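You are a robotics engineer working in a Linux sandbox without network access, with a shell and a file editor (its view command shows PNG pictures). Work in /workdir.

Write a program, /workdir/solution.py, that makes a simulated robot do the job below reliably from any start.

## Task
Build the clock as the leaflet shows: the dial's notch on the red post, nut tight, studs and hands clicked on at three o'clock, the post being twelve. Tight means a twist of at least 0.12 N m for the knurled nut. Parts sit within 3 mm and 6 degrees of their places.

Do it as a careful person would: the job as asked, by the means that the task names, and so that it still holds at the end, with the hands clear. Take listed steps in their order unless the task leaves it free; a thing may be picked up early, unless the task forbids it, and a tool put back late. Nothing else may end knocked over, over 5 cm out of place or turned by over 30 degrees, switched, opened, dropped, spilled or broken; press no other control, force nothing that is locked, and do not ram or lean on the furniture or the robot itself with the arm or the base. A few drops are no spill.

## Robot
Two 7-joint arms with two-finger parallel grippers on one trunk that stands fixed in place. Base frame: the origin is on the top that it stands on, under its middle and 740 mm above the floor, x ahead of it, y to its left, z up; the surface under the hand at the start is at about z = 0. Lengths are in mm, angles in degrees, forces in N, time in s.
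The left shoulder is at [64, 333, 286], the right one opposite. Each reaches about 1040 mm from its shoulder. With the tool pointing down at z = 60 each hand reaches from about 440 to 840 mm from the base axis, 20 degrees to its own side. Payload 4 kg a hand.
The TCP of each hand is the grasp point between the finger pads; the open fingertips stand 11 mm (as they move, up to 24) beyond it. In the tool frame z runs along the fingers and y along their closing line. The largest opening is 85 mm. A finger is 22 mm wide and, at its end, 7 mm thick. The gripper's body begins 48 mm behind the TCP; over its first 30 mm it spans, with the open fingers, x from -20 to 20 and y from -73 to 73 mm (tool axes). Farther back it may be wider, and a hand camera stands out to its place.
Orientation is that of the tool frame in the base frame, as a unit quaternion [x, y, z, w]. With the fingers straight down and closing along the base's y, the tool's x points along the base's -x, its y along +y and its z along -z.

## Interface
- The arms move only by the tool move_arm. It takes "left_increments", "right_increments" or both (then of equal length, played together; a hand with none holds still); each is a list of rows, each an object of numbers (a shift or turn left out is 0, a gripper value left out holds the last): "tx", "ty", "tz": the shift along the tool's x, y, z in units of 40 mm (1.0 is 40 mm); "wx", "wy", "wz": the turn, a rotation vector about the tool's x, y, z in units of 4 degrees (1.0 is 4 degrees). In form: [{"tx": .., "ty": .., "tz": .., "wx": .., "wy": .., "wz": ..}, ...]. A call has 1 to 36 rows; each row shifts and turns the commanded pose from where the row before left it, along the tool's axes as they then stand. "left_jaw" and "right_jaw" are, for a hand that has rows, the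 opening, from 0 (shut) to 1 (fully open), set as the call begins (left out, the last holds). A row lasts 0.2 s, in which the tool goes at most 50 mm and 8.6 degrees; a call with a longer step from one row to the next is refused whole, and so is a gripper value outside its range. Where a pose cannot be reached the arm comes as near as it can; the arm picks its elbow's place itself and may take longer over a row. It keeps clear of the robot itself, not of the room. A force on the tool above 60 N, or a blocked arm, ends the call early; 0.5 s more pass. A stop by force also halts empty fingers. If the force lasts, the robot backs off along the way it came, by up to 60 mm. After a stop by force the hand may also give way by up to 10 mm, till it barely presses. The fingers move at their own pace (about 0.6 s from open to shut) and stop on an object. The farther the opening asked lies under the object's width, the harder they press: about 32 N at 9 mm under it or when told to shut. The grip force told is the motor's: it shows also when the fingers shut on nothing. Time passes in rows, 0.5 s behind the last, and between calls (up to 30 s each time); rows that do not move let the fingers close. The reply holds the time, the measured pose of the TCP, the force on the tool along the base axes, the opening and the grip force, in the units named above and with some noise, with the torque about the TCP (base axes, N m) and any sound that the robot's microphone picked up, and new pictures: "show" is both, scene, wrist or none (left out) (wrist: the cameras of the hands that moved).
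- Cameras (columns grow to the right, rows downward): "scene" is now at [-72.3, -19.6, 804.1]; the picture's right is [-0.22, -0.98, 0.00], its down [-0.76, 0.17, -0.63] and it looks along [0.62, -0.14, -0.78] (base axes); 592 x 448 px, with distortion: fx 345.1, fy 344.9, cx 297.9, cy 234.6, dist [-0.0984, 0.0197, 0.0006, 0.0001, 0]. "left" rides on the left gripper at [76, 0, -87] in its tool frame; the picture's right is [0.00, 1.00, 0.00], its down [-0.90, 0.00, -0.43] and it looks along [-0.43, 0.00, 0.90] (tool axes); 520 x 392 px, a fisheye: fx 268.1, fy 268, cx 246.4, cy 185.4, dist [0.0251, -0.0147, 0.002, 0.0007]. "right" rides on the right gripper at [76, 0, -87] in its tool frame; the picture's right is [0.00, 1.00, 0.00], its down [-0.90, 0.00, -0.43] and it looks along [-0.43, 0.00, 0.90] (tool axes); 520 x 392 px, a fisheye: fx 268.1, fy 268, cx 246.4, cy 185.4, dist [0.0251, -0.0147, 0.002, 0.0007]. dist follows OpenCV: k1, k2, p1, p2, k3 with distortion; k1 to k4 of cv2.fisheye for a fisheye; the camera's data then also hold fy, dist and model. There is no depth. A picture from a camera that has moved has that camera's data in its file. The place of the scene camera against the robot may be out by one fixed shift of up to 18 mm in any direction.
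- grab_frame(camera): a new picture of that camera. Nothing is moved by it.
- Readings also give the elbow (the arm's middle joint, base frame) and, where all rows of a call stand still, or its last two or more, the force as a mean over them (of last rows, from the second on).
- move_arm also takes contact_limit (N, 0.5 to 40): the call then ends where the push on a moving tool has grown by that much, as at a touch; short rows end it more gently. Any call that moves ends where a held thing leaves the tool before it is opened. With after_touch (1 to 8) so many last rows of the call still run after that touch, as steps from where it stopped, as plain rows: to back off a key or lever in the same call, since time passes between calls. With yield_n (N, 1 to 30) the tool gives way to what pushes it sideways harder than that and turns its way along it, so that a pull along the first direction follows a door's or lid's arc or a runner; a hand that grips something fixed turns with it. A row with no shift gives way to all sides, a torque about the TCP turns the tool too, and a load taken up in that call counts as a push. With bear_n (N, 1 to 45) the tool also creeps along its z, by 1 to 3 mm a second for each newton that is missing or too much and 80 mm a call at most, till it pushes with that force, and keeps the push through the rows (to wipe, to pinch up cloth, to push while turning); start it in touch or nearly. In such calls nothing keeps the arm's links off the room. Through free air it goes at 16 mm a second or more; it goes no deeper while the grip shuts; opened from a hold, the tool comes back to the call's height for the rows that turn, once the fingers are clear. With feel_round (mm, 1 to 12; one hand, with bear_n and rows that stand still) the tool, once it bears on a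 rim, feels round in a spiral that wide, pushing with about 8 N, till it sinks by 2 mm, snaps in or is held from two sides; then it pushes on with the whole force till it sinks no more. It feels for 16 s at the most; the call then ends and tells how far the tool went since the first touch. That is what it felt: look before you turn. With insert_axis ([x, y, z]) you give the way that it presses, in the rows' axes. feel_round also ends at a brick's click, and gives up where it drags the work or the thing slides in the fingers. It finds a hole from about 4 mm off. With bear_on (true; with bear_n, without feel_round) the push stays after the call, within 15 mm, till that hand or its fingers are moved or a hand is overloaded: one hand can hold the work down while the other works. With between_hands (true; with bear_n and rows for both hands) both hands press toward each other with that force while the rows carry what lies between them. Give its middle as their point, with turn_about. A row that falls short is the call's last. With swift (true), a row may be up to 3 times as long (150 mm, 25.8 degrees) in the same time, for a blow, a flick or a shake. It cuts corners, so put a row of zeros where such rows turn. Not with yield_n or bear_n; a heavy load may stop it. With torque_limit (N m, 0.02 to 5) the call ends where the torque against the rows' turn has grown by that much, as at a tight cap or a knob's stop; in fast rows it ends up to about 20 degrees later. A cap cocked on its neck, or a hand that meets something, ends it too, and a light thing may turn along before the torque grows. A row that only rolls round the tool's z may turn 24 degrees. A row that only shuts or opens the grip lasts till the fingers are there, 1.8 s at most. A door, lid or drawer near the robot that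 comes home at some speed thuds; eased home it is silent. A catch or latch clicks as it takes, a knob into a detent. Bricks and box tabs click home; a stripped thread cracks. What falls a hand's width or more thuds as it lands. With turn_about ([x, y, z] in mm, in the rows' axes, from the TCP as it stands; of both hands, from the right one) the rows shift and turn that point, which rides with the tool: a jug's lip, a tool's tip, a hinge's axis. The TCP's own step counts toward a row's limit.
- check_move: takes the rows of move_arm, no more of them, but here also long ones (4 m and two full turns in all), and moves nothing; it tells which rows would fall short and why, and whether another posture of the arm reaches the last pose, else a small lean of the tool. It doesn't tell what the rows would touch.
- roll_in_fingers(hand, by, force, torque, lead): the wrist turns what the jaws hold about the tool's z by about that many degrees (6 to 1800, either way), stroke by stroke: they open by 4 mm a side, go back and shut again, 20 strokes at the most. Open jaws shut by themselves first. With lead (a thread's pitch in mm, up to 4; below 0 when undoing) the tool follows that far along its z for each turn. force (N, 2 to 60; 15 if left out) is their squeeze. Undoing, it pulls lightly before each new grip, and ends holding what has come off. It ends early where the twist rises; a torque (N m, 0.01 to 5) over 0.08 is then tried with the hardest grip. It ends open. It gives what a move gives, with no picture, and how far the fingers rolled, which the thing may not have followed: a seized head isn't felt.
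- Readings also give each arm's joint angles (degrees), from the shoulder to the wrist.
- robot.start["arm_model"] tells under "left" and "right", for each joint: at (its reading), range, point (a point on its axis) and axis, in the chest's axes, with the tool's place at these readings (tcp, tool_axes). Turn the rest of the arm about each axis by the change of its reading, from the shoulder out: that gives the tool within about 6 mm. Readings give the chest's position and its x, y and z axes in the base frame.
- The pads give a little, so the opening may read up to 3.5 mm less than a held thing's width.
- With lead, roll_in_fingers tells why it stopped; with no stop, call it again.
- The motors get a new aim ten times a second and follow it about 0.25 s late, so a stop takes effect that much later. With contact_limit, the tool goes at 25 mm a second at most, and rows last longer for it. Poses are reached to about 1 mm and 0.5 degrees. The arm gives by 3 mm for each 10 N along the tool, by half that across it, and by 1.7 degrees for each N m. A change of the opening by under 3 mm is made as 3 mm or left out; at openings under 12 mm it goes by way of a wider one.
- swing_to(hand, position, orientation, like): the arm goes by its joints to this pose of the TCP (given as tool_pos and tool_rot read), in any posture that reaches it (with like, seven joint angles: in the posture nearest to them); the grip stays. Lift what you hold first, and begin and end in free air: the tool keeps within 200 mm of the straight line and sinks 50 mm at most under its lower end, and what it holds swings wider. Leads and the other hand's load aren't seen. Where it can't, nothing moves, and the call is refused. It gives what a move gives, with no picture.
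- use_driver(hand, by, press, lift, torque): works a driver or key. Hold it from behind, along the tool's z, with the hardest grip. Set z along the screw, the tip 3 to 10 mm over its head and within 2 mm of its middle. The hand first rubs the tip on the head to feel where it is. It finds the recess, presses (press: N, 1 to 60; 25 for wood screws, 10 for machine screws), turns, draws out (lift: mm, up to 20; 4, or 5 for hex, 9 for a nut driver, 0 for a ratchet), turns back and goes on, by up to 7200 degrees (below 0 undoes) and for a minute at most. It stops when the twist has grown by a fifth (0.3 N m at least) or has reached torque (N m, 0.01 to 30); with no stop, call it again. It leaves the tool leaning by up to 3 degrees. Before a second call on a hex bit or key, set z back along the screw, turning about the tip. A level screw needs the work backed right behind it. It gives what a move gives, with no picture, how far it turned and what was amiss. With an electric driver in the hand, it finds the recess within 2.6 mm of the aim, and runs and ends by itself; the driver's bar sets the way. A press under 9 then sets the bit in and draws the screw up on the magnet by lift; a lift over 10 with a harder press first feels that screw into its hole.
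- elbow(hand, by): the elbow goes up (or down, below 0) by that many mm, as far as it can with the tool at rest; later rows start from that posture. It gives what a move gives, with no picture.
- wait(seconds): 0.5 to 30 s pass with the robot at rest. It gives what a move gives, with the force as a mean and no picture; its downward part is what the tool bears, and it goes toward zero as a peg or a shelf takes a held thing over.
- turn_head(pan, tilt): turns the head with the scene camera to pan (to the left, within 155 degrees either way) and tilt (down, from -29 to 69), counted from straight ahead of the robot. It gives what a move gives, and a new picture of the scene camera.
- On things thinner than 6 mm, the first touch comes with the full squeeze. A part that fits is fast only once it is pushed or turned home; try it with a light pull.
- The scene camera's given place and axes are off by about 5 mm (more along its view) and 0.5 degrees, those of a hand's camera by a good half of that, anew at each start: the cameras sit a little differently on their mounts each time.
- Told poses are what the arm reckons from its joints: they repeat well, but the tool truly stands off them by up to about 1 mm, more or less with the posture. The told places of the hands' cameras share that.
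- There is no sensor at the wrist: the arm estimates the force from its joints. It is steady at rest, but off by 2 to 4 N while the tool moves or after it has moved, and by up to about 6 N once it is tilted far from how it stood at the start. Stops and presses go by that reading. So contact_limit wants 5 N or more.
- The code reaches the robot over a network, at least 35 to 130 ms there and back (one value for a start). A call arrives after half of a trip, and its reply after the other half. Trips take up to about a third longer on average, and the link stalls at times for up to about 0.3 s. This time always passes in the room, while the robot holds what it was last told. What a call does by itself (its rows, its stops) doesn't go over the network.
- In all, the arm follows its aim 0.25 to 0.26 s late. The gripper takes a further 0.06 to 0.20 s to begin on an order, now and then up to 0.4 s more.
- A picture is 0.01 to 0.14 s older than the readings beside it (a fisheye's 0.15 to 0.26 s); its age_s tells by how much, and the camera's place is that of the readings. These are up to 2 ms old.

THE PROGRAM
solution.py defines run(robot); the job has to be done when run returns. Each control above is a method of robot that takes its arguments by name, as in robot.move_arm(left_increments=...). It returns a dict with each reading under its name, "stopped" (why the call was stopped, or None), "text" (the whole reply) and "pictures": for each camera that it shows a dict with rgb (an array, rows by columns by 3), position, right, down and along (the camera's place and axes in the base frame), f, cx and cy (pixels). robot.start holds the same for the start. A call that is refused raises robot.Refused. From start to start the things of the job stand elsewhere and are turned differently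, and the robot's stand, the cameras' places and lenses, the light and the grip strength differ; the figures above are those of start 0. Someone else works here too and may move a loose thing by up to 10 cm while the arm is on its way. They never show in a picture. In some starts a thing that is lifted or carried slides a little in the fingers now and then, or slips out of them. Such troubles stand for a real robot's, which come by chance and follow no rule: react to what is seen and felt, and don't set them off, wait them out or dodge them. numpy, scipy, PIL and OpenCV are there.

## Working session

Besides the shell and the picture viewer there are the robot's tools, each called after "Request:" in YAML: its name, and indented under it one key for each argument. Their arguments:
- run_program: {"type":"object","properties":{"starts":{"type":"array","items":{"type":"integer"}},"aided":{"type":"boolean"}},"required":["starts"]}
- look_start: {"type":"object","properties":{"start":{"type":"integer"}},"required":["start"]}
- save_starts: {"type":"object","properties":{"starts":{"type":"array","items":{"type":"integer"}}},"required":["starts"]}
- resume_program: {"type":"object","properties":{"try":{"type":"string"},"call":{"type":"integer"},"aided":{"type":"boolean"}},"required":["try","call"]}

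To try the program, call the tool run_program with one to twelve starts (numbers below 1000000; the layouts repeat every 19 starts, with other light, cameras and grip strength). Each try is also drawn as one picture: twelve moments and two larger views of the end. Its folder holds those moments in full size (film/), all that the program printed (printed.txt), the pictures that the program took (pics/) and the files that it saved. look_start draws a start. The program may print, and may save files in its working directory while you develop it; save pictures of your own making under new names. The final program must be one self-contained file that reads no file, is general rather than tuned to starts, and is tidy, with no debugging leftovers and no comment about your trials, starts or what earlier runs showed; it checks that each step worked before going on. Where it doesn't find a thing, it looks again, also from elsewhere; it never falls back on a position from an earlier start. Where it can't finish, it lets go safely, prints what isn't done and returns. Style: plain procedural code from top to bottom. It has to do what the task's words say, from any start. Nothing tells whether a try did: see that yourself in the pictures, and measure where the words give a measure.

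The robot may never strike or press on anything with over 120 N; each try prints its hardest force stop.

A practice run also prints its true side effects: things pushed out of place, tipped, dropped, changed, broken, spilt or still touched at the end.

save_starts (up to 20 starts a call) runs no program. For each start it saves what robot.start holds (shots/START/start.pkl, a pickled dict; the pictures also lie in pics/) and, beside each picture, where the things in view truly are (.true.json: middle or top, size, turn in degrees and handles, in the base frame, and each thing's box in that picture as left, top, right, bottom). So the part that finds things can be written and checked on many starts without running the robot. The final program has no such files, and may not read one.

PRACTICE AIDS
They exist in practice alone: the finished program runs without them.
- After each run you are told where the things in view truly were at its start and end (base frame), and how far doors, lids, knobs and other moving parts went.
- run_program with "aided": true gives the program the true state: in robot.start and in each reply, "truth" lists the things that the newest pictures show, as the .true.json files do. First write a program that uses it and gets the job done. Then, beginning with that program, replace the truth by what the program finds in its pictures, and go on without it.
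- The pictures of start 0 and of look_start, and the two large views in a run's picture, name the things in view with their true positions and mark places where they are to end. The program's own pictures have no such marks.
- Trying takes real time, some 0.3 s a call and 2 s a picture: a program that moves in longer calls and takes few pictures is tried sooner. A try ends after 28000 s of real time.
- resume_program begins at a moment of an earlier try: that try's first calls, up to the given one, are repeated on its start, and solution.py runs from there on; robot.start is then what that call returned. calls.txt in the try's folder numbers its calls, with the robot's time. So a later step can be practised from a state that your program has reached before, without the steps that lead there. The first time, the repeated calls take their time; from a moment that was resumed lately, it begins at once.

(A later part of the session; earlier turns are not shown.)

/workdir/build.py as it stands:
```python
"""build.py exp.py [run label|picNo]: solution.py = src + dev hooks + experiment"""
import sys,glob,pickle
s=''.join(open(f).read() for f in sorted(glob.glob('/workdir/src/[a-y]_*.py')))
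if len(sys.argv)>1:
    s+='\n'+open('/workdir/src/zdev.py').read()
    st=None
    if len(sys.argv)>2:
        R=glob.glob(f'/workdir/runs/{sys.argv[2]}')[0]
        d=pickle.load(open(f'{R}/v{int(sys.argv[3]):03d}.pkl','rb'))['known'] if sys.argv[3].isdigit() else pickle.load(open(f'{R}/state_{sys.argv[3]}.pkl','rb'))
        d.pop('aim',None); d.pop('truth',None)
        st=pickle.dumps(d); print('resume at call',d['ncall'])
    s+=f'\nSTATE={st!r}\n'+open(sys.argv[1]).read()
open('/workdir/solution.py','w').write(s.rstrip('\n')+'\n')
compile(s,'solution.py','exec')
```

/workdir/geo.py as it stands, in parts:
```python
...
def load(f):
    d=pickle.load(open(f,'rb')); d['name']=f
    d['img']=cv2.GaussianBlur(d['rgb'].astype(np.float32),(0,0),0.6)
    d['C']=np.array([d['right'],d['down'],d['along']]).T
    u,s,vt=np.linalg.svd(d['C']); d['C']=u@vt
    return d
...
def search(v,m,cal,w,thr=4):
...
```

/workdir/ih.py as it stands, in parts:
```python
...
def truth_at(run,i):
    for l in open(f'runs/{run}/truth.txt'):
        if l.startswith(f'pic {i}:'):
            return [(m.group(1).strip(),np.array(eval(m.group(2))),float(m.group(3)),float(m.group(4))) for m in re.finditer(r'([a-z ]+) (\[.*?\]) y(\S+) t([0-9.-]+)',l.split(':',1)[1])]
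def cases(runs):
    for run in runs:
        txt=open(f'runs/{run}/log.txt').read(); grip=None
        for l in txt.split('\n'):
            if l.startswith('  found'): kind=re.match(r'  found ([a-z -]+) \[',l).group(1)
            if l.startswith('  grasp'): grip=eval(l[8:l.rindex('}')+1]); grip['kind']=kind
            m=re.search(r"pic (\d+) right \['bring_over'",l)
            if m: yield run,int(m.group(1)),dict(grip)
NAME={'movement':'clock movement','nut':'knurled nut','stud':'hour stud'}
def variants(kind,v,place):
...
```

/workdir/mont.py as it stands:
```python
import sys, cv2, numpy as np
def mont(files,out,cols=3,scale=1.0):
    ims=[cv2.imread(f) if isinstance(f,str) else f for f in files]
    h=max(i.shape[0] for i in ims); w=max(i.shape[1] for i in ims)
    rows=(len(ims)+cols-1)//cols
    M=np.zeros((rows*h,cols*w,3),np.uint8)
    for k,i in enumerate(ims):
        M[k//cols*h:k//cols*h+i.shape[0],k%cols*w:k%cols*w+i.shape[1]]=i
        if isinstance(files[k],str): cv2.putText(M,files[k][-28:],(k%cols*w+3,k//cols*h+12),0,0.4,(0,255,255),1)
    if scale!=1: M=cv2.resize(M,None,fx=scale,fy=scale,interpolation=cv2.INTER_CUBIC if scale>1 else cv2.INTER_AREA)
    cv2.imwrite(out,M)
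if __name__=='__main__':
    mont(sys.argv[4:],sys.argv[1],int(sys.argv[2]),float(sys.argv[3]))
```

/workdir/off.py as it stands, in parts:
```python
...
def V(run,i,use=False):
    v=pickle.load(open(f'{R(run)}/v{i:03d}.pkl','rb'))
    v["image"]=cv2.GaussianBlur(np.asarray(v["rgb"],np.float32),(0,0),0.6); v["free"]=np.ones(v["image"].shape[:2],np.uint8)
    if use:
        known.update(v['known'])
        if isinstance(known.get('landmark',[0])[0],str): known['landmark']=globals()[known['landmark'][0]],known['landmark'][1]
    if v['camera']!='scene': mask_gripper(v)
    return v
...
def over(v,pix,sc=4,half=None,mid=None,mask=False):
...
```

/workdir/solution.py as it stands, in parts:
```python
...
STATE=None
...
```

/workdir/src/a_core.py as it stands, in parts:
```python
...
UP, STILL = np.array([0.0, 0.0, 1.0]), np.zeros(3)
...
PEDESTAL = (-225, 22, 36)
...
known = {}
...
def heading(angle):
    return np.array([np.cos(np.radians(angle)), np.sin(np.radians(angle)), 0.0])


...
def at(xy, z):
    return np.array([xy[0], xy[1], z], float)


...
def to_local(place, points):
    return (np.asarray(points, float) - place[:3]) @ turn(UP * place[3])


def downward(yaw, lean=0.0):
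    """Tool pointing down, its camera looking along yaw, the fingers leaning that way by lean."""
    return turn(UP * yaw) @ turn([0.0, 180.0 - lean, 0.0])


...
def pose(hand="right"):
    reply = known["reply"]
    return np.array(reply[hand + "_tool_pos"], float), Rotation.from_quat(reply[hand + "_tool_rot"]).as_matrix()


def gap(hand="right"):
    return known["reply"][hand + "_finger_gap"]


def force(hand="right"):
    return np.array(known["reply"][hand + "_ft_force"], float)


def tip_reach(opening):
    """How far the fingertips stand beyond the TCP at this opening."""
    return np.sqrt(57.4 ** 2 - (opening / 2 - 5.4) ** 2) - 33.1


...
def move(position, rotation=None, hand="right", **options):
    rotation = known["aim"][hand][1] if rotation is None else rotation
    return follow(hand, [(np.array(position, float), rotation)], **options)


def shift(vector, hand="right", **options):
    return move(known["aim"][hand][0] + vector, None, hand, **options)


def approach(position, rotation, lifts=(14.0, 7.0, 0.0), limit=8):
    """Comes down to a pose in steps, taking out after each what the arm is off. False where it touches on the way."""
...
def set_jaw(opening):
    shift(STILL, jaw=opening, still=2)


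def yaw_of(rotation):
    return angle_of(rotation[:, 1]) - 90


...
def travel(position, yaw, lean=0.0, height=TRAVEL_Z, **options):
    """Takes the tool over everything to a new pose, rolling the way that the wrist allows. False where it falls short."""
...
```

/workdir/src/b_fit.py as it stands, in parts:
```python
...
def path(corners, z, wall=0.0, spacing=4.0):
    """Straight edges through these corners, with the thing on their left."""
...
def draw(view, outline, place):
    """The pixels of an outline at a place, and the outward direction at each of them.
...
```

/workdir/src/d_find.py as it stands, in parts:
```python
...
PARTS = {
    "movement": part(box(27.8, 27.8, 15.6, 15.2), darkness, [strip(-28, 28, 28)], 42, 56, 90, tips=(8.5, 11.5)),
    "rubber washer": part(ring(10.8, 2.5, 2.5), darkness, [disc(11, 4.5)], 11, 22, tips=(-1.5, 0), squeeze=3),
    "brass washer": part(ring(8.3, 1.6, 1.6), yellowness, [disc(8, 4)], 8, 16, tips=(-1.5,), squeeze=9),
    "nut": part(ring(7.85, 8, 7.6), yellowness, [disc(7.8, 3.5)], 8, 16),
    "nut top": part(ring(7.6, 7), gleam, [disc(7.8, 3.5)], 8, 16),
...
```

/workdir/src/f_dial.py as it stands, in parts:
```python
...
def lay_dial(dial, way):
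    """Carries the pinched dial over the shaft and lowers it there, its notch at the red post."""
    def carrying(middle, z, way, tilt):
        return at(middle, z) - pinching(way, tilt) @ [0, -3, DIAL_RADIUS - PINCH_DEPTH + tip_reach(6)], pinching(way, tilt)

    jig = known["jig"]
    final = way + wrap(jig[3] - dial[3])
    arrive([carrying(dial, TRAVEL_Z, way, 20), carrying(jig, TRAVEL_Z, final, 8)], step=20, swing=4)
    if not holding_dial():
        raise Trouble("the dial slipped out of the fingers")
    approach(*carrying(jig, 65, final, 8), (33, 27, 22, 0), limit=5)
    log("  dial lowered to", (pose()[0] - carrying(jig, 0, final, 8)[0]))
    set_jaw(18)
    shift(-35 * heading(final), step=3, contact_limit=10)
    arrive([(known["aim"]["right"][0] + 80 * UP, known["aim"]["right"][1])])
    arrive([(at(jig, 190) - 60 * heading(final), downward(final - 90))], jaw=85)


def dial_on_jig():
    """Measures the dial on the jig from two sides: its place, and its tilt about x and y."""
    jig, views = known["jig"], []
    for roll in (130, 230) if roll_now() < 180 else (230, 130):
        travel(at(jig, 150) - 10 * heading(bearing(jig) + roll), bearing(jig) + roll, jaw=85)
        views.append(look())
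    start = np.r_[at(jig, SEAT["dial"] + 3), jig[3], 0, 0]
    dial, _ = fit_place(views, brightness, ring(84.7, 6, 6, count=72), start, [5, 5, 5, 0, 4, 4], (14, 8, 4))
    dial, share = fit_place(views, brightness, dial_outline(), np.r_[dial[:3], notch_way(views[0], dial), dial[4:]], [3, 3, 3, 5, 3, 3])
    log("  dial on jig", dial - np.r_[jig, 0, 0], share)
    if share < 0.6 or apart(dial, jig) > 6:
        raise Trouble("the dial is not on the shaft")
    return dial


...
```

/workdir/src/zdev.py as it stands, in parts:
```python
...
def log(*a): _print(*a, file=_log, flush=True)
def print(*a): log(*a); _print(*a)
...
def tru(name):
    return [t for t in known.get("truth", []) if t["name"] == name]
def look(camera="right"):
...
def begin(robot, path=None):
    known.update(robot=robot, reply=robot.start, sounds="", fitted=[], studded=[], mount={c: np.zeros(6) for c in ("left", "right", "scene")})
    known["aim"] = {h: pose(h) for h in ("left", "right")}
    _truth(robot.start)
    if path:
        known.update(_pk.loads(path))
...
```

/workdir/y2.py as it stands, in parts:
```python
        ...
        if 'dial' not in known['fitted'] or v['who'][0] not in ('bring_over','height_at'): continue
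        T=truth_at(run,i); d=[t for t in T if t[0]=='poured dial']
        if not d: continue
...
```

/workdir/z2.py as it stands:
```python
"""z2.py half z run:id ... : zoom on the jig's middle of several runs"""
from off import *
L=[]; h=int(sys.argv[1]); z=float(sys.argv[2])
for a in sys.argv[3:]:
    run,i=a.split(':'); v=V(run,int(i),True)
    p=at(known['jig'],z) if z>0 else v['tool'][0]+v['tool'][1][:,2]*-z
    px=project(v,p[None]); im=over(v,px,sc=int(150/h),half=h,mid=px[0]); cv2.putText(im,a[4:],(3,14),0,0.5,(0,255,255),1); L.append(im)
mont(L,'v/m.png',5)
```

View /workdir/v/m.png

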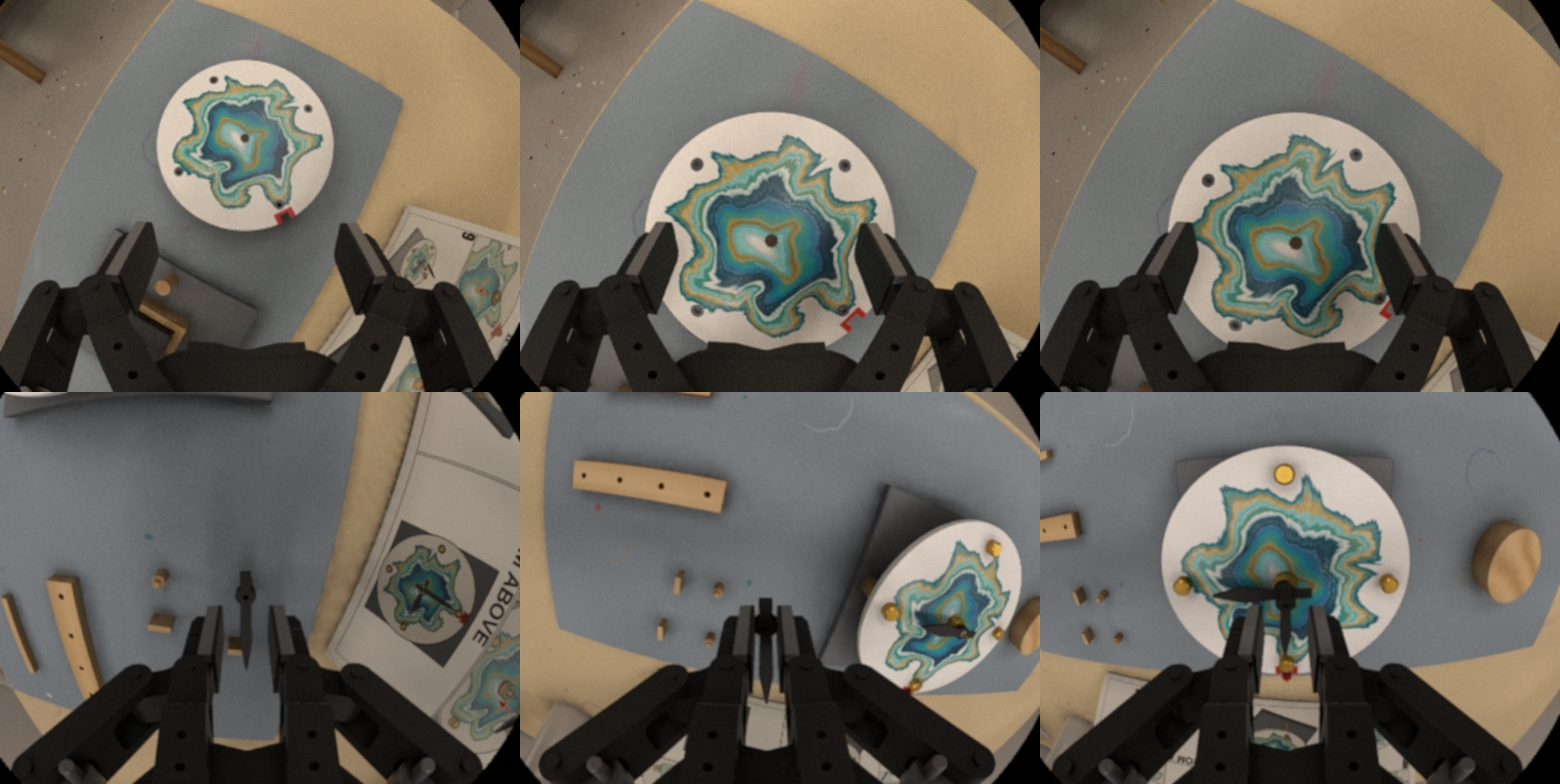

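```bash
cd /workdir && grep -h "out of reach" runs/023_start{42,43,46,47,49,54}/texts.txt | cut -c58-220; for s in 40 42 43 44 46 47 48 49 51 52 53 54; do echo -n "$s: "; grep -h "right_joint angles" runs/023_start$s/texts.txt | cut -c21- | python -c "
import sys,numpy as np
np.set_printoptions(linewidth=200,suppress=True)
a=np.array([eval(l) for l in sys.stdin]); print(a[0].round(),a.min(0).round(),a.max(0).round())"; done; python - <<'E'
import pickle
s=pickle.load(open('/workdir/shots/0/start.pkl','rb')) if __import__('os').path.exists('/workdir/shots/0/start.pkl') else None
import glob
s=s or pickle.load(open(glob.glob('/workdir/shots/*/start.pkl')[0],'rb'))
m=s['arm_model']['right']; print(m if not isinstance(m,dict) else {k:(v if k!='joints' else [(j['range'],j['at']) for j in v]) for k,v in m.items()})
E
cat kin.py | head -40
```

```text
: row 8 (row 8: joint 4 at its end (1 is at the shoulder); short by 8.0 mm and 5.0 degrees)
: row 7 (row 7: joint 4 at its end (1 is at the shoulder); short by 6.0 mm and 4.0 degrees)
: row 7 (row 7: joint 4 at its end (1 is at the shoulder); short by 9.0 mm and 5.0 degrees)
: row 7 (row 7: joint 4 at its end (1 is at the shoulder); short by 8.0 mm and 4.0 degrees)
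: row 7 (row 7: joint 1 at its end (1 is at the shoulder); short by 2.0 mm and 4.0 degrees)
: row 4 (row 4: joint 1 at its end (1 is at the shoulder); short by 9.0 mm and 0.0 degrees)
: row 1 (row 1: joint 1 at its end (1 is at the shoulder); short by 18.0 mm and 0.0 degrees)
: row 1 (row 1: joint 1 at its end (1 is at the shoulder); short by 14.0 mm and 0.0 degrees)
: row 4 (row 4: joint 1 at its end (1 is at the shoulder); short by 9.0 mm and 0.0 degrees)
: row 1 (row 1: joint 1 at its end (1 is at the shoulder); short by 19.0 mm and 0.0 degrees)
: row 1 (row 1: joint 1 at its end (1 is at the shoulder); short by 10.0 mm and 0.0 degrees)
: row 8 (row 8: joint 4 at its end (1 is at the shoulder); short by 9.0 mm and 5.0 degrees)
40: [  17.   19.   51.   78.  -15.   90. -147.] [ -23.   14.  -44.   44.  -43.   21. -169.] [ 94. 104.  70. 134.  48.  90. 121.]
42: [   6.    8.   37.   88.   -4.   86. -148.] [ -32.    8.  -42.    2.  -73.  -24. -167.] [ 83. 114.  79. 126.  39. 100. 146.]
43: [  -1.   21.   39.   73.  -13.   90. -142.] [ -38.   21.  -41.    2.  -40.  -11. -166.] [ 82. 112.  72. 126.  52.  96. 141.]
44: [  -8.    9.   27.   86.   -4.   86. -145.] [ -28.    9.  -53.    9.  -39.   10. -167.] [ 86. 108.  74. 127.  63.  99. 130.]
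46: [  11.   15.   48.   81.  -12.   88. -144.] [ -30.   15.  -39.    2.  -36.   20. -162.] [ 55.  86.  51. 135.  34.  95. 139.]
47: [   0.    3.   27.   92.   -1.   85. -153.] [ -33.    3.  -44.    1.  -18.   21. -153.] [ 47.  80.  31. 114.  54.  96. 124.]
48: [ -16.   25.   27.   65.  -11.   92. -140.] [ -29.   15.  -55.   37.  -13.   27. -140.] [ 54.  73.  27. 129.  63.  93. 105.]
49: [-130.  -32.  -62.   98.  -28.   98. -112.] [-176.  -87. -141.   34. -109.   60. -112.] [-128.  -32.  -62.   98.  -28.  103.  171.]
51: [ -20.   24.   23.   66.   -9.   92. -139.] [ -31.   11.  -65.   35.  -40.   24. -164.] [ 47.  74.  48. 131.  72.  92. 126.]
52: [  14.   21.   51.   76.  -16.   90. -144.] [ -34.   19.  -34.    2.  -49.  -18. -165.] [ 56. 101.  84. 138.  28. 102. 133.]
53: [ -70.  -33.  -32.  110.  -17.   98. -140.] [-176.  -79. -147.   46.  -97.   46. -140.] [-70. -28. -32. 112. -17. 103. 168.]
54: [ -11.   11.   28.   83.   -5.   87. -142.] [ -34.   11.  -49.    2.  -40.   18. -166.] [ 55.  79.  46. 136.  50. 100. 140.]
{'at': [-16.03, 27.38, 25.09, 83.27, -11.85, 71.93, -137.63], 'range': [[-175.0, 175.0], [-126.0, 126.0], [-175.0, 175.0], [2.0, 145.0], [-175.0, 175.0], [-117.0, 117.0], [-175.0, 175.0]], 'point': [[60.0, -330.0, -128.3], [58.5, -335.2, 0.0], [149.7, -368.0, 186.8], [246.6, -389.8, 372.4], [397.1, -518.4, 306.6], [471.7, -586.1, 273.8], [471.9, -586.0, 106.4]], 'axis': [[0.0, 0.0, 1.0], [0.2762, 0.9611, 0.0], [-0.442, 0.127, -0.888], [0.612, 0.7664, -0.195], [-0.703, 0.6402, 0.3096], [0.6734, 0.7393, 0.0003], [-0.0006, 0.0002, 1.0]], 'slides': [False, False, False, False, False, False, False], 'tcp': [472.0, -586.0, -35.7], 'tool_axes': [[-1.0, -0.0008, -0.0006], [-0.0008, 1.0, -0.0002], [0.0006, -0.0002, -1.0]]}
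import numpy as np, pickle, json, glob
from scipy.spatial.transform import Rotation as Rot
def fk(M,q,chest=(0,0,285.9)):
    R=np.eye(3); t=np.array(chest,float); P=[];A=[]
    for p,a,d in zip(M['point'],M['axis'],np.radians(np.array(q)-M['at'])):
        p=np.array(p);a=np.array(a)/np.linalg.norm(a); P.append(R@p+t); A.append(R@a)
        K=np.array([[0,-a[2],a[1]],[a[2],0,-a[0]],[-a[1],a[0],0]]); Q=np.eye(3)+np.sin(d)*K+(1-np.cos(d))*K@K
        t=t+R@(p-Q@p); R=R@Q
    return R@M['tcp']+t,R@np.array(M['tool_axes']).T,np.array(P),np.array(A)
def ik(M,p,R,q,n=60,margin=3):
    q=np.array(q,float); lo,hi=np.array(M['range']).T
    for i in range(n):
        t,Q,P,A=fk(M,q)
        e=np.r_[p-t,200*Rot.from_matrix(R@Q.T).as_rotvec()]
        if np.linalg.norm(e)<0.5: return q,True
        J=np.r_[np.cross(A,t-P).T,200*A.T]
        d=np.degrees(J.T@np.linalg.solve(J@J.T+100*np.eye(6),e))
        q=np.clip(q+d*min(1,20/np.abs(d).max()),lo+margin,hi-margin)
    return q,False
def truth(s):
    d={}
    for f in glob.glob(f'shots/{s}/pics/*.true.json'):
        for t in json.load(open(f))['things']: d[t['name']]=t
    return d
def pinch(az,tilt,side):
    """tool pointing inward from azimuth az, tilt below the horizon, camera to one side"""
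    a,t=np.radians([az,tilt]); z=np.array([-np.cos(a)*np.cos(t),-np.sin(a)*np.cos(t),-np.sin(t)])
    x=side*np.array([-np.sin(a),np.cos(a),0]); return np.c_[x,np.cross(z,x),z]
```

```bash
cd /workdir && for f in runs/02[013]_*/log.txt; do grep -B6 "left the tool" $f | grep -E "left the tool|found|in hand" | cut -c1-110 | sed "s|^|${f:5:11} |"; done; echo; sed -n '/\[90\]/,/\[103\]/p' runs/023_start48/log.txt | cut -c1-140; grep -h "dial lowered" runs/02*/log.txt | tr '\n' ' ' | sed 's/  dial lowered to//g'; grep -h "^   \[9[1-5]\]" runs/023_start51/log.txt | head -0; for f in runs/0{18,19,20,21,23}_*/texts.txt; do echo -n "${f:14:2}:$(grep -m1 'right_joint angles' $f | cut -c22- | cut -d, -f1,2) "; done; grep -h "heard" runs/02*/log.txt | grep -v snap | cut -c1-200 | head
```

```text
021_start4/   in hand [-0.72  1.07 -0.  ] 0.0 0.6 true [-0.55  0.04 -0.4 ]
021_start4/    [58] t85 {right: 4, cl: 5} p[649.1, -467.6, 102.6] e[ 0.7 -0.3  0.1] F[0.8, -0.1, 0.4] g17.3/0.1 stopped in
023_start42    [54] t75 {right: 3, right_jaw: 0.22} p[556.1, -214.5, 38.2] e[ 0.1 -0.1 -0.1] F[2.5, -1.6, 0.5] g19.7/2.6 s
023_start47   in hand rubber washer [-3.52  0.  ] 0.2857142857142857 true 0.04823282340444477
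023_start47    [62] t90 {right: 4, cl: 5} p[684.9, -432.7, 101.5] e[-0.1  0.6  0.4] F[-0.3, -1.0, 0.0] g16.4/0.0 stopped i
023_start49   in hand rubber washer [-2.69  0.  ] 0.35714285714285715 true 0.08929014924501082
023_start49    [62] t88 {right: 4, cl: 5} p[667.5, -409.6, 101.7] e[ 0.2  0.4 -0.1] F[-0.1, -0.7, 1.2] g16.8/0.0 stopped i
023_start51    [342] t623 {right: 4} p[413.8, -294.0, 74.0] e[0.1 0.3 0.6] F[0.1, 0.0, -0.9] g1.5/0.1 stopped in row 4 (ri

   [90] t126 {right: 9, cl: 8} p[744.1, -434.1, 48.2] e[ 0.3 -0.5  0.3] F[-0.6, -0.7, 0.1] g32.4/0.0  
   [91] t127 {right: 3, right_jaw: 0.0} p[746.7, -433.6, 57.3] e[ 2.9 -0.   9.4] F[-2.0, 2.7, 9.1] g18.9/43.9  
   [92] t130 {right: 12} p[744.0, -433.8, 82.1] e[ 0.4 -0.9  0.8] F[-1.3, -0.2, -1.4] g6.0/42.8  
   [93] t132 {right: 6} p[743.8, -433.7, 122.1] e[ 0.2 -0.8  0.8] F[-0.8, -0.8, -3.6] g6.0/43.2  
   [94] t136 {right: 16} p[577.9, -270.3, 142.1] e[ 0.  -0.9  1.7] F[-1.8, 0.3, -2.2] g6.0/43.4  
   [95] t137 {right: 1} p[578.4, -269.6, 113.1] e[ 0.5 -0.2 -0.3] F[-1.6, 0.4, -1.8] g6.0/42.7  
   [96] t138 {right: 3, cl: 5} p[578.6, -269.1, 107.9] e[1.1 0.2 0.3] F[-1.4, -0.4, -2.0] g6.0/43.4  
   [97] t139 {right: 3, cl: 5} p[578.1, -269.8, 102.2] e[ 1.  -0.3 -0.1] F[-1.5, -0.9, -1.9] g6.0/43.2  
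   [98] t141 {right: 9, cl: 5} p[578.3, -269.7, 98.5] e[ 1.3 -0.4 18.1] F[-2.1, -1.0, -0.3] g6.0/43.3 stopped in row 4 (right hand): the for
  dial lowered to [ 0.44 -0.27 83.11]
   [99] t142 {right: 3, right_jaw: 0.21} p[578.1, -269.6, 97.6] e[-0.2  0.1 -0.9] F[-2.1, 0.1, -0.5] g17.9/0.1  
   [100] t145 {right: 12, cl: 10} p[565.4, -236.7, 97.8] e[-0.4  0.3 -0.7] F[-1.7, -0.1, -1.9] g17.9/0.0  
   [101] t146 {right: 4} p[565.5, -237.2, 178.5] e[-0.3 -0.2  0. ] F[-0.5, -0.1, -1.6] g17.9/0.0  
   [102] t150 {right: 13, right_jaw: 1.0} p[587.8, -296.3, 189.5] e[-0.1 -0.7 -0.5] F[-0.6, -0.6, 0.6] g85.2/0.1  
   [103] t151 {right: 6, right_jaw: 1.0} p[616.1, -343.8, 149.6] e[ 0.1  0.4 -0.4] F[0.1, 0.2, 0.1] g85.2/0.1  
 [ 0.49 -0.61 65.61]  [-0.72  0.39 65.41]  [ 0.25 -0.08 65.21]  [ 0.53 -0.08 64.71]  [ 0.7  -0.66 65.21]  [-0.07  0.37 65.11]  [-3.   -1.56 79.11]  [ 0.17 -0.22 65.51]  [ 0.26 -0.03 65.61]  [ 0.09 -0.16 65.31]  [-0.02 -0.29 64.31]  [ 0.1  -0.31 64.91]  [-0.24  0.39 65.11]  [-0.52  0.44 65.01]  [ 0.44 -0.27 83.11]  [-0.03 -0.24 65.31]  [ 0.12 -0.17 64.91]  [-0.33  0.17 65.21] 20:28.4, 14.8 23:33.4, 6.4 24:29.8, 16.6 26:52.4, 21.2 30:0.5, 11.7 31:-15.2, 24.8 32:-5.7, 9.7 33:-22.5, 15.3 36:6.8, 20.4 37:17.3, 23.2 0/:-16.4, 24.5 12:-9.2, 3.4 7/:10.2, 16.9 0/:-16.4, 24.5 12:-9.2, 3.4 7/:10.2, 16.9 0/:-16.4, 24.5 1/:32.1, 20.3 12:-9.2, 3.4 18:40.5, 20.4 4/:8.0, 15.6 7/:10.2, 16.9 40:16.6, 19.0 42:5.8, 7.6 43:-1.1, 20.6 44:-7.7, 8.6 46:11.4, 15.4 47:0.1, 3.2 48:-15.6, 24.9 49:-129.8, -32.0 51:-19.9, 23.5 52:13.6, 20.6 53:-69.7, -33.3 54:-10.9, 11.1 
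```

```bash
cd /workdir && cat > d1.py <<'E'
from ih import *
for run in sorted(glob.glob('runs/02[13]_*')):
    run=run[5:]; L=open(f'runs/{run}/log.txt').read().split('\n'); pic=None; d=None
    for n,l in enumerate(L):
        m=re.search(r"pic (\d+) right \['sight_dial'",l)
        if m: pic=int(m.group(1)); d=np.array([float(x) for x in re.search(r'\[(.*)\]',L[n+1]).group(1).split()])
        if 'dial lowered' in l:
            v=V(run,pic,True); T={t[0]:t for t in truth_at(run,pic)}; T2={t[0]:t for t in truth_at(run,pic+1)}
            w=T.get('rubber washer') or T2.get('rubber washer') or T2.get('clock movement')
            on=[x for x in L[n:] if 'dial on jig' in x]
            print(run,'dial err',(d[:2]-T['poured dial'][1][:2]).round(1),'jig err',(known['jig'][:2]-w[1][:2]).round(1) if w else None,'off pedestal',to_local(known['board'],d[:3])[:2].round()-PEDESTAL[:2],l[18:],[re.sub(' +',' ',x[14:60]) for x in on], re.search(r'e\[.*',[x for x in L[:n] if 'right_jaw: 0.0}' in x][-1]).group(0))
E
python d1.py; python z2.py 60 -22 023_start47:19 023_start49:20 023_start43:19 023_start40:19 023_start52:19;  grep -h "pic.*bring_over" runs/023_start{47,49,43,40,52}/log.txt | awk '$3<25{print $3}' | tr '\n' ' '
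```

```text
021_start0 dial err [ 1.1 -1.4] jig err [-0.1 -1. ] off pedestal [-2.  1.] [ 0.53 -0.08 64.71] ['[ 0.29 -0.46 54.72 359.94 -0.03 -0.03] 0.'] e[1.4 1.  5.5] F[0.0, -1.9, 9.3] g20.0/32.5  
021_start1 dial err [0.1 0.7] jig err [-0.1  1.7] off pedestal [-2. -2.] [ 0.7  -0.66 65.21] ['[ 0.73 -0.6 55.29 360.18 -0.32 0.07] 0.'] e[1.2 0.4 5.6] F[0.8, -0.3, 8.1] g20.1/34.0  
021_start12 dial err [-0.3 -1.8] jig err [ 0.5 -1.4] off pedestal [-1. -2.] [-0.07  0.37 65.11] ['[ -0.29 1.19 54.79 360.53 -0.06 0.41] 0.'] e[2.1 0.5 7.3] F[0.5, 0.8, 5.5] g20.1/30.4  
021_start18 dial err [-3.3 -0.8] jig err [-2.2 -0.6] off pedestal [-4.  4.] [-3.   -1.56 79.11] ['[ 0.21 0.3 55.55 -0.08 -0.27 0.35] 0.890909'] e[1.9 0.3 5.8] F[-0.4, 1.4, 5.6] g18.4/35.7  
021_start7 dial err [-1.2 -0.5] jig err [ 0.3 -0.6] off pedestal [1. 1.] [ 0.17 -0.22 65.51] ['[ 0.2 -0.73 55.31 360.13 0.13 0.17] 0.'] e[3.4 1.2 7.8] F[-0.3, 0.5, 7.8] g19.2/32.0  
023_start40 dial err [0.6 0.3] jig err [2.4 0.4] off pedestal [-3. -1.] [ 0.26 -0.03 65.61] ['[ -0.4 0.28 55.17 359.83 0.17 0.27] 0.'] e[2.3 0.5 5.8] F[-3.6, -0.6, 6.9] g20.3/38.2  
023_start42 dial err [-1.1  0.8] jig err [-0.5  0.3] off pedestal [ 1. -1.] [ 0.09 -0.16 65.31] ['[ 0.14 -0.27 55.69 360.1 -0.3 -0.34] 0.'] e[ 2.7 -0.4  7. ] F[1.9, 0.2, 6.8] g19.0/32.6  
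023_start43 dial err [-0.4  1. ] jig err [0.5 1.5] off pedestal [-1. -4.] [-0.02 -0.29 64.31] ['[ -1.08 1.83 54.88 359. -0.11 0.24] 0.'] e[1.3 0.2 5.2] F[-0.9, -1.2, 3.2] g19.5/24.8  
023_start44 dial err [0.4 0.5] jig err [ 0.5 -1.6] off pedestal [-1.  0.] [ 0.1  -0.31 64.91] ['[ 0.71 -0.12 55.06 359.95 -0.22 0.23] 0.'] e[ 2.4 -0.3  8.5] F[3.2, 2.6, 9.3] g18.4/44.7  
023_start46 dial err [-0.   1.4] jig err [0.7 1.2] off pedestal [-2. -1.] [-0.24  0.39 65.11] ['[ -0.64 0.12 55.19 360.46 0.02 -0.01] 0.'] e[2.3 0.5 5.8] F[-1.4, -0.6, 3.6] g19.1/28.9  
023_start47 dial err [-0.1 -0.4] jig err [-0.2 -0.6] off pedestal [0. 2.] [-0.52  0.44 65.01] ['[ 0.1 0.33 55.04 360.31 0.09 0.15] 0.'] e[ 2.8 -0.3  9.3] F[-1.0, 1.2, 6.1] g17.8/36.8  
023_start48 dial err [ 1.4 -0.7] jig err [ 1.3 -0.6] off pedestal [-1. -1.] [ 0.44 -0.27 83.11] ['[ 2.01 -4.29 49.88 355.93 -1.62 0.09] 0.'] e[ 2.9 -0.   9.4] F[-2.0, 2.7, 9.1] g18.9/43.9  
023_start51 dial err [-0.4  0.3] jig err [ 0.5 -0.6] off pedestal [-1.  3.] [-0.03 -0.24 65.31] ['[ -0.15 0.47 54.78 360.07 -0.27 0.32] 0.'] e[3.1 0.2 7.2] F[1.4, 1.8, 5.4] g18.9/37.5  
023_start52 dial err [ 0.8 -0.1] jig err [ 0.9 -0.6] off pedestal [-2. -1.] [ 0.12 -0.17 64.91] ['[ 0.68 1.27 54.87 -0.78 0.01 0.03] 0.864864'] e[ 2.4 -1.1  8.1] F[0.5, 2.9, 7.2] g18.7/34.8  
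023_start54 dial err [-1.1  0. ] jig err [0.  0.3] off pedestal [0. 0.] [-0.33  0.17 65.21] ['[ -0.13 -0.26 55.3 360.28 -0.31 0.22] 0.'] e[2.5 0.3 6.1] F[-0.1, 1.9, 4.9] g19.2/29.4  
12 13 20 21 12 13 20 21 12 13 20 21 12 13 20 21 12 13 20 21 
```

```bash
cd /workdir && python z2.py 50 -22 023_start47:20 023_start49:20 023_start43:20 023_start40:20 023_start52:20 023_start40:33 023_start42:34 023_start43:33 023_start44:33 023_start46:33; grep -h "pic.*bring_over" runs/023_start{40,42,43,44,46}/log.txt | awk '$3>25&&$3<40{print $3}' | tr '\n' ' '; for s in 48 44; do sed -n '/right_jaw: 0.0}/,+7p' runs/023_start$s/log.txt | head -8 | awk '{print $1}' | tr -d '[]' | while read n; do sed -n "/^\[$n\] /,/elbow/p" runs/023_start$s/texts.txt | grep "right_ft_torque" | cut -c17-; done | tr '\n' ' '; echo; done
```

```text
32 33 38 39 32 33 38 39 34 35 33 34 39 33 34 39 
```

View /workdir/v/m.png

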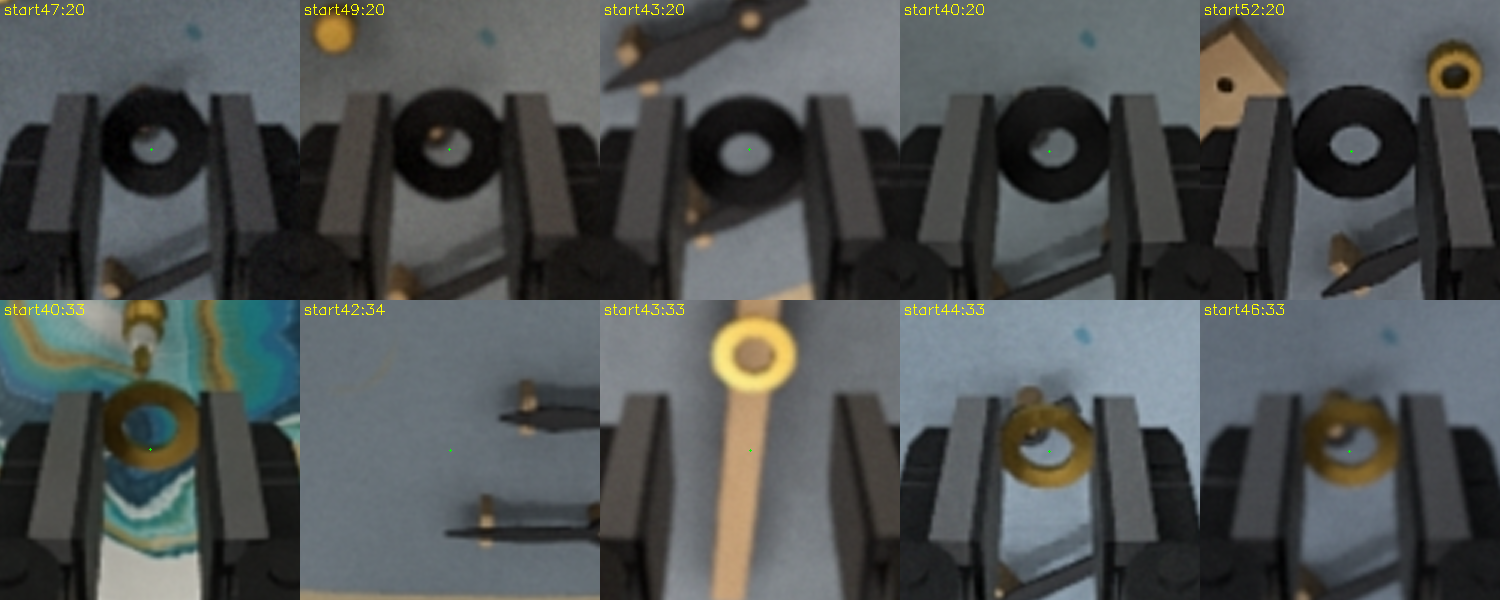

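```bash
cd /workdir && python - <<'E'
import re
for s in (48,44,40,47,51,52):
    L=open(f'runs/023_start{s}/log.txt').read(); n=int(re.search(r'\[(\d+)\] t\d+ \{right: 3, right_jaw: 0.0\}',L).group(1))
    T=open(f'runs/023_start{s}/texts.txt').read()
    print(s,[re.search(r'right_ft_torque: (\[.*\])',T[T.index(f'[{k}] t:'):]).group(1) for k in range(n-1,n+6)])
E
python - <<'E'
import cv2,glob
from mont import mont
F=sorted(glob.glob('/workdir/runs/023_start48/film/*')); print([f.split('/')[-1] for f in F])
E
```

```text
48 ['[0.13, 0.04, 0.29]', '[-1.03, -0.44, -0.1]', '[-0.26, -0.33, 0.1]', '[-0.18, -0.13, -0.1]', '[0.02, -0.17, 0.28]', '[-0.06, -0.12, 0.12]', '[-0.02, -0.05, 0.17]']
44 ['[0.09, 0.22, -0.24]', '[-0.69, -0.13, -0.39]', '[0.09, -0.07, -0.3]', '[0.23, 0.16, -0.38]', '[0.12, 0.05, -0.6]', '[0.24, -0.21, -0.6]', '[0.26, 0.01, -0.14]']
40 ['[0.13, -0.45, 0.41]', '[-0.64, -0.55, 0.36]', '[-0.15, -0.37, 0.47]', '[0.06, -0.28, 0.56]', '[0.06, -0.16, 0.53]', '[0.01, -0.27, 0.87]', '[0.07, -0.14, 0.87]']
47 ['[-0.06, -0.29, 0.34]', '[-1.01, -0.56, 0.26]', '[-0.48, -0.38, 0.08]', '[-0.16, -0.21, 0.2]', '[-0.28, -0.27, 0.03]', '[-0.33, -0.33, 0.09]', '[-0.45, -0.34, 0.05]']
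51 ['[-0.63, 0.01, -0.4]', '[-1.36, -0.31, -0.35]', '[-0.4, 0.03, -0.69]', '[-0.44, -0.09, -0.52]', '[-0.37, -0.15, -0.32]', '[-0.3, -0.16, -0.36]', '[-0.22, -0.16, -0.47]']
52 ['[-0.09, 0.3, -0.28]', '[-0.83, -0.18, -0.42]', '[-0.12, 0.23, -0.53]', '[0.08, 0.18, -0.32]', '[0.21, 0.06, 0.18]', '[-0.06, 0.25, 0.05]', '[0.15, 0.36, 0.2]']
['00_0s.png', '01_9s.png', '02_30s.png', '03_40s.png', '04_50s.png', '05_67s.png', '06_78s.png', '07_96s.png', '08_108s.png', '09_124s.png', '10_147s.png', '11_158s.png']
```

```bash
cd /workdir && cat > ih2.py <<'E'
from ih import *
L=[]
for run,i,g in cases(['023_start%d'%s for s in (47,49,40,52,48)]):
    if g['kind']!='rubber washer' or i!=20: continue
    v=V(run,i,True); pos,rot=v['tool']
    place=np.r_[pos+rot@np.array(g['offset']),yaw_of(rot)]
    T=[t for t in truth_at(run,i) if t[0]=='rubber washer'][0]
    print(run,g['offset'],'true-place',(T[1]-place[:3])@rot,'tilt',T[3],'gap',v['gap'],'mount',known['mount']['right'])
    px=draw(v,PARTS['rubber washer']['outline'],place)[0]; L.append(over(v,px,sc=4,half=36))
mont(L,'v/m.png',5)
E
python ih2.py; python - <<'E'
import cv2
a=cv2.imread('/workdir/v/m.png'); L=[cv2.imread('/workdir/runs/023_start48/film/%s.png'%n) for n in ('09_124s','10_147s')]
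b=cv2.hconcat(L); b=cv2.resize(b,(a.shape[1],int(b.shape[0]*a.shape[1]/b.shape[1]))); cv2.imwrite('/workdir/v/m.png',cv2.vconcat([a,b]))
E
```

```text
023_start47 [0.0, 0.0, 22.5] true-place [-0.55  0.49 -0.3 ] tilt 0.0 gap 18.5 mount [ 0.65  1.27 -3.11 -0.09 -0.04  0.  ]
023_start49 [0.0, 0.0, 22.5] true-place [ 0.07 -0.28 -0.2 ] tilt 1.0 gap 18.0 mount [ 0.22  2.13  1.12 -0.19  0.02 -0.01]
023_start40 [0.0, 0.0, 22.5] true-place [ 0.33  0.6  -0.4 ] tilt 0.0 gap 18.5 mount [ 0.8   1.12  4.29 -0.07 -0.04 -0.08]
023_start52 [0.0, 0.0, 22.5] true-place [ 0.74  0.45 -0.2 ] tilt 1.0 gap 20.0 mount [ 0.96 -0.45  3.3  -0.14  0.21  0.05]
```

View /workdir/v/m.png

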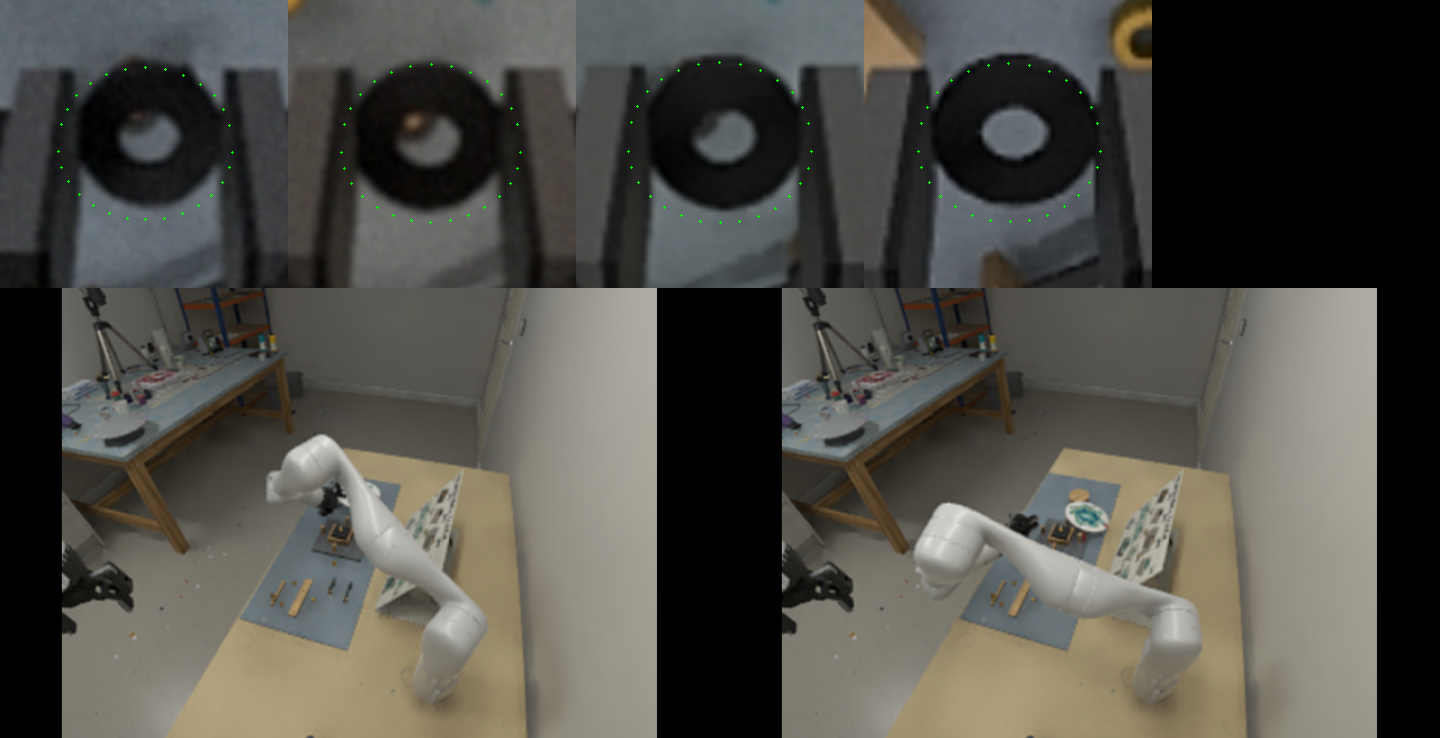

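```bash
cd /workdir && grep "^pic 3[2-4]" runs/023_start47/truth.txt | tr ';' '\n' | grep -E "brass"; grep "pic 3[0-4]" runs/023_start47/log.txt; cat > x1.py <<'E'
def W():
    look(); t=tru("brass washer"); return (np.array(t[0]['centre']),t[0]['tilt']) if t else None
def run(robot):
    begin(robot,STATE)
    c,t=W(); print('start',c,t)
    # drag it off the bar
    d=heading(known['board'][3]-90); yaw=known['board'][3]+90
    travel(at(c,90),yaw,jaw=0); W()
    move(at(c+3*d,50),step=10); move(at(c+3*d,34),step=1.5,contact_limit=5); shift(-1.5*UP); shift(20*d,step=2); shift(40*UP,step=8)
    for push,lean,steps in ((3,0,(15,12,7)),(6,0,(7,)),(10,0,(7,)),(6,-15,(7,))):
        set_jaw(26); c,t=W(); print('at',c,t)
        R=downward(yaw,lean); p=at(c,6+11*abs(np.sin(np.radians(lean))))-tip_reach(24)*R[:,2]+ 7*heading(yaw)*(lean!=0)
        move(p+30*UP,R); approach(p+2*UP,R); shift(-4*UP,step=1,contact_limit=5); z=pose()[0][2]
        move(at(p,z-push),step=1,still=2); f=force()
        out=[]
        for g in steps: set_jaw(g); out.append((gap(),known['reply']['right_grip_force'],round(pose()[0][2]-z,1),force()[2]))
        shift((push+35)*UP,step=3,still=2)
        print('push',push,'lean',lean,f,out,'gap',gap(),W())
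        if gap()>12:
            move(at(p,z+1),step=4); set_jaw(26); shift(35*UP,step=8)
E
python build.py x1.py 023_start47 31
```

```text
 brass washer [557.0, -143.0, 17.0] y135.0 t0
 brass washer [562.0, -140.0, 13.0] y134.0 t90
 brass washer [562.0, -140.0, 13.0] y134.0 t90
   [111] pic 30 right ['close_views', 'find']
   [113] pic 31 right ['close_views', 'find']
   [115] pic 32 right ['pick_up', 'fetch']
   [123] pic 33 right ['close_views', 'find']
   [125] pic 34 right ['close_views', 'find']
resume at call 113
```

Request:
resume_program:
  try: "023_start47"
  call: 121
  aided: true

```text
start 47: the program ran to its end; ended at 262 s after 54 calls; force stops 0; side effects: none; picture: runs/024_start47/film.png
truly, at the start (base frame, mm): clock jig middle [680.0, -437.0, 38.0], turned 135.0 degrees; clock movement middle [705.0, -234.0, 30.0], turned -15.0 degrees; rubber washer middle [592.0, -178.0, 17.0], turned 135.0 degrees; poured dial middle [843.0, -592.0, 39.0], turned 100.0 degrees; brass washer middle [557.0, -143.0, 17.0], turned 135.0 degrees; knurled nut middle [622.0, -337.0, 10.0], turned -9.0 degrees; hour stud middle [557.0, -280.0, 13.0], turned -157.0 degrees; hour stud middle [518.0, -266.0, 13.0], turned -77.0 degrees; hour stud middle [535.0, -186.0, 13.0], turned 73.0 degrees; hour stud middle [467.0, -95.0, 7.0], turned 85.0 degrees; hour hand middle [513.0, -315.0, 21.0], turned 135.0 degrees; minute hand middle [467.0, -347.0, 21.0], turned 45.0 degrees; leaflet middle [496.0, -629.0, 133.0], turned 133.0 degrees
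truly, at the end (base frame, mm): clock jig middle [680.0, -437.0, 38.0], turned 135.0 degrees; clock movement middle [684.0, -433.0, 60.0], turned 135.0 degrees; rubber washer middle [684.0, -433.0, 54.0], turned 14.0 degrees; poured dial middle [684.0, -433.0, 58.0], turned 135.0 degrees; brass washer middle [569.0, -135.0, 7.0], turned 113.0 degrees; knurled nut middle [621.0, -337.0, 10.0], turned -9.0 degrees; hour stud middle [557.0, -280.0, 13.0], turned -157.0 degrees; hour stud middle [517.0, -266.0, 13.0], turned -77.0 degrees; hour stud middle [535.0, -186.0, 13.0], turned 73.0 degrees; hour stud middle [467.0, -95.0, 7.0], turned 85.0 degrees; hour hand middle [512.0, -315.0, 21.0], turned 135.0 degrees; minute hand middle [467.0, -347.0, 21.0], turned 45.0 degrees; clock work board middle [700.0, -417.0, 18.0], turned 135.0 degrees
start [ 562. -140.   13.] 90
at [ 568. -134.    7.] 180
push 3 lean 0 [-3.5 -1.   5.1] [(15.7, 1.4, np.float64(0.1), np.float64(5.0)), (13.3, 0.1, np.float64(-2.7), np.float64(-0.5)), (6.3, 0.4, np.float64(-2.9), np.float64(-0.8))] gap 6.3 (array([ 568., -134.,    7.]), 180)
at [ 568. -134.    7.] 180
push 6 lean 0 [-4.6 -3.5 10.4] [(7.7, 0.1, np.float64(-6.0), np.float64(-0.6))] gap 7.7 (array([ 568., -134.,    7.]), 180)
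at [ 568. -134.    7.] 180
push 10 lean 0 [-4.8 -2.4 16.1] [(5.2, 0.3, np.float64(-7.9), np.float64(0.4))] gap 6.3 (array([ 569., -135.,    7.]), 180)
at [ 569. -135.    7.] 180
push 6 lean -15 [-3.1 -1.1 10.1] [(3.5, 1.9, np.float64(0.1), np.float64(10.0))] gap 7.7 (array([ 569., -135.,    7.]), 180)
```

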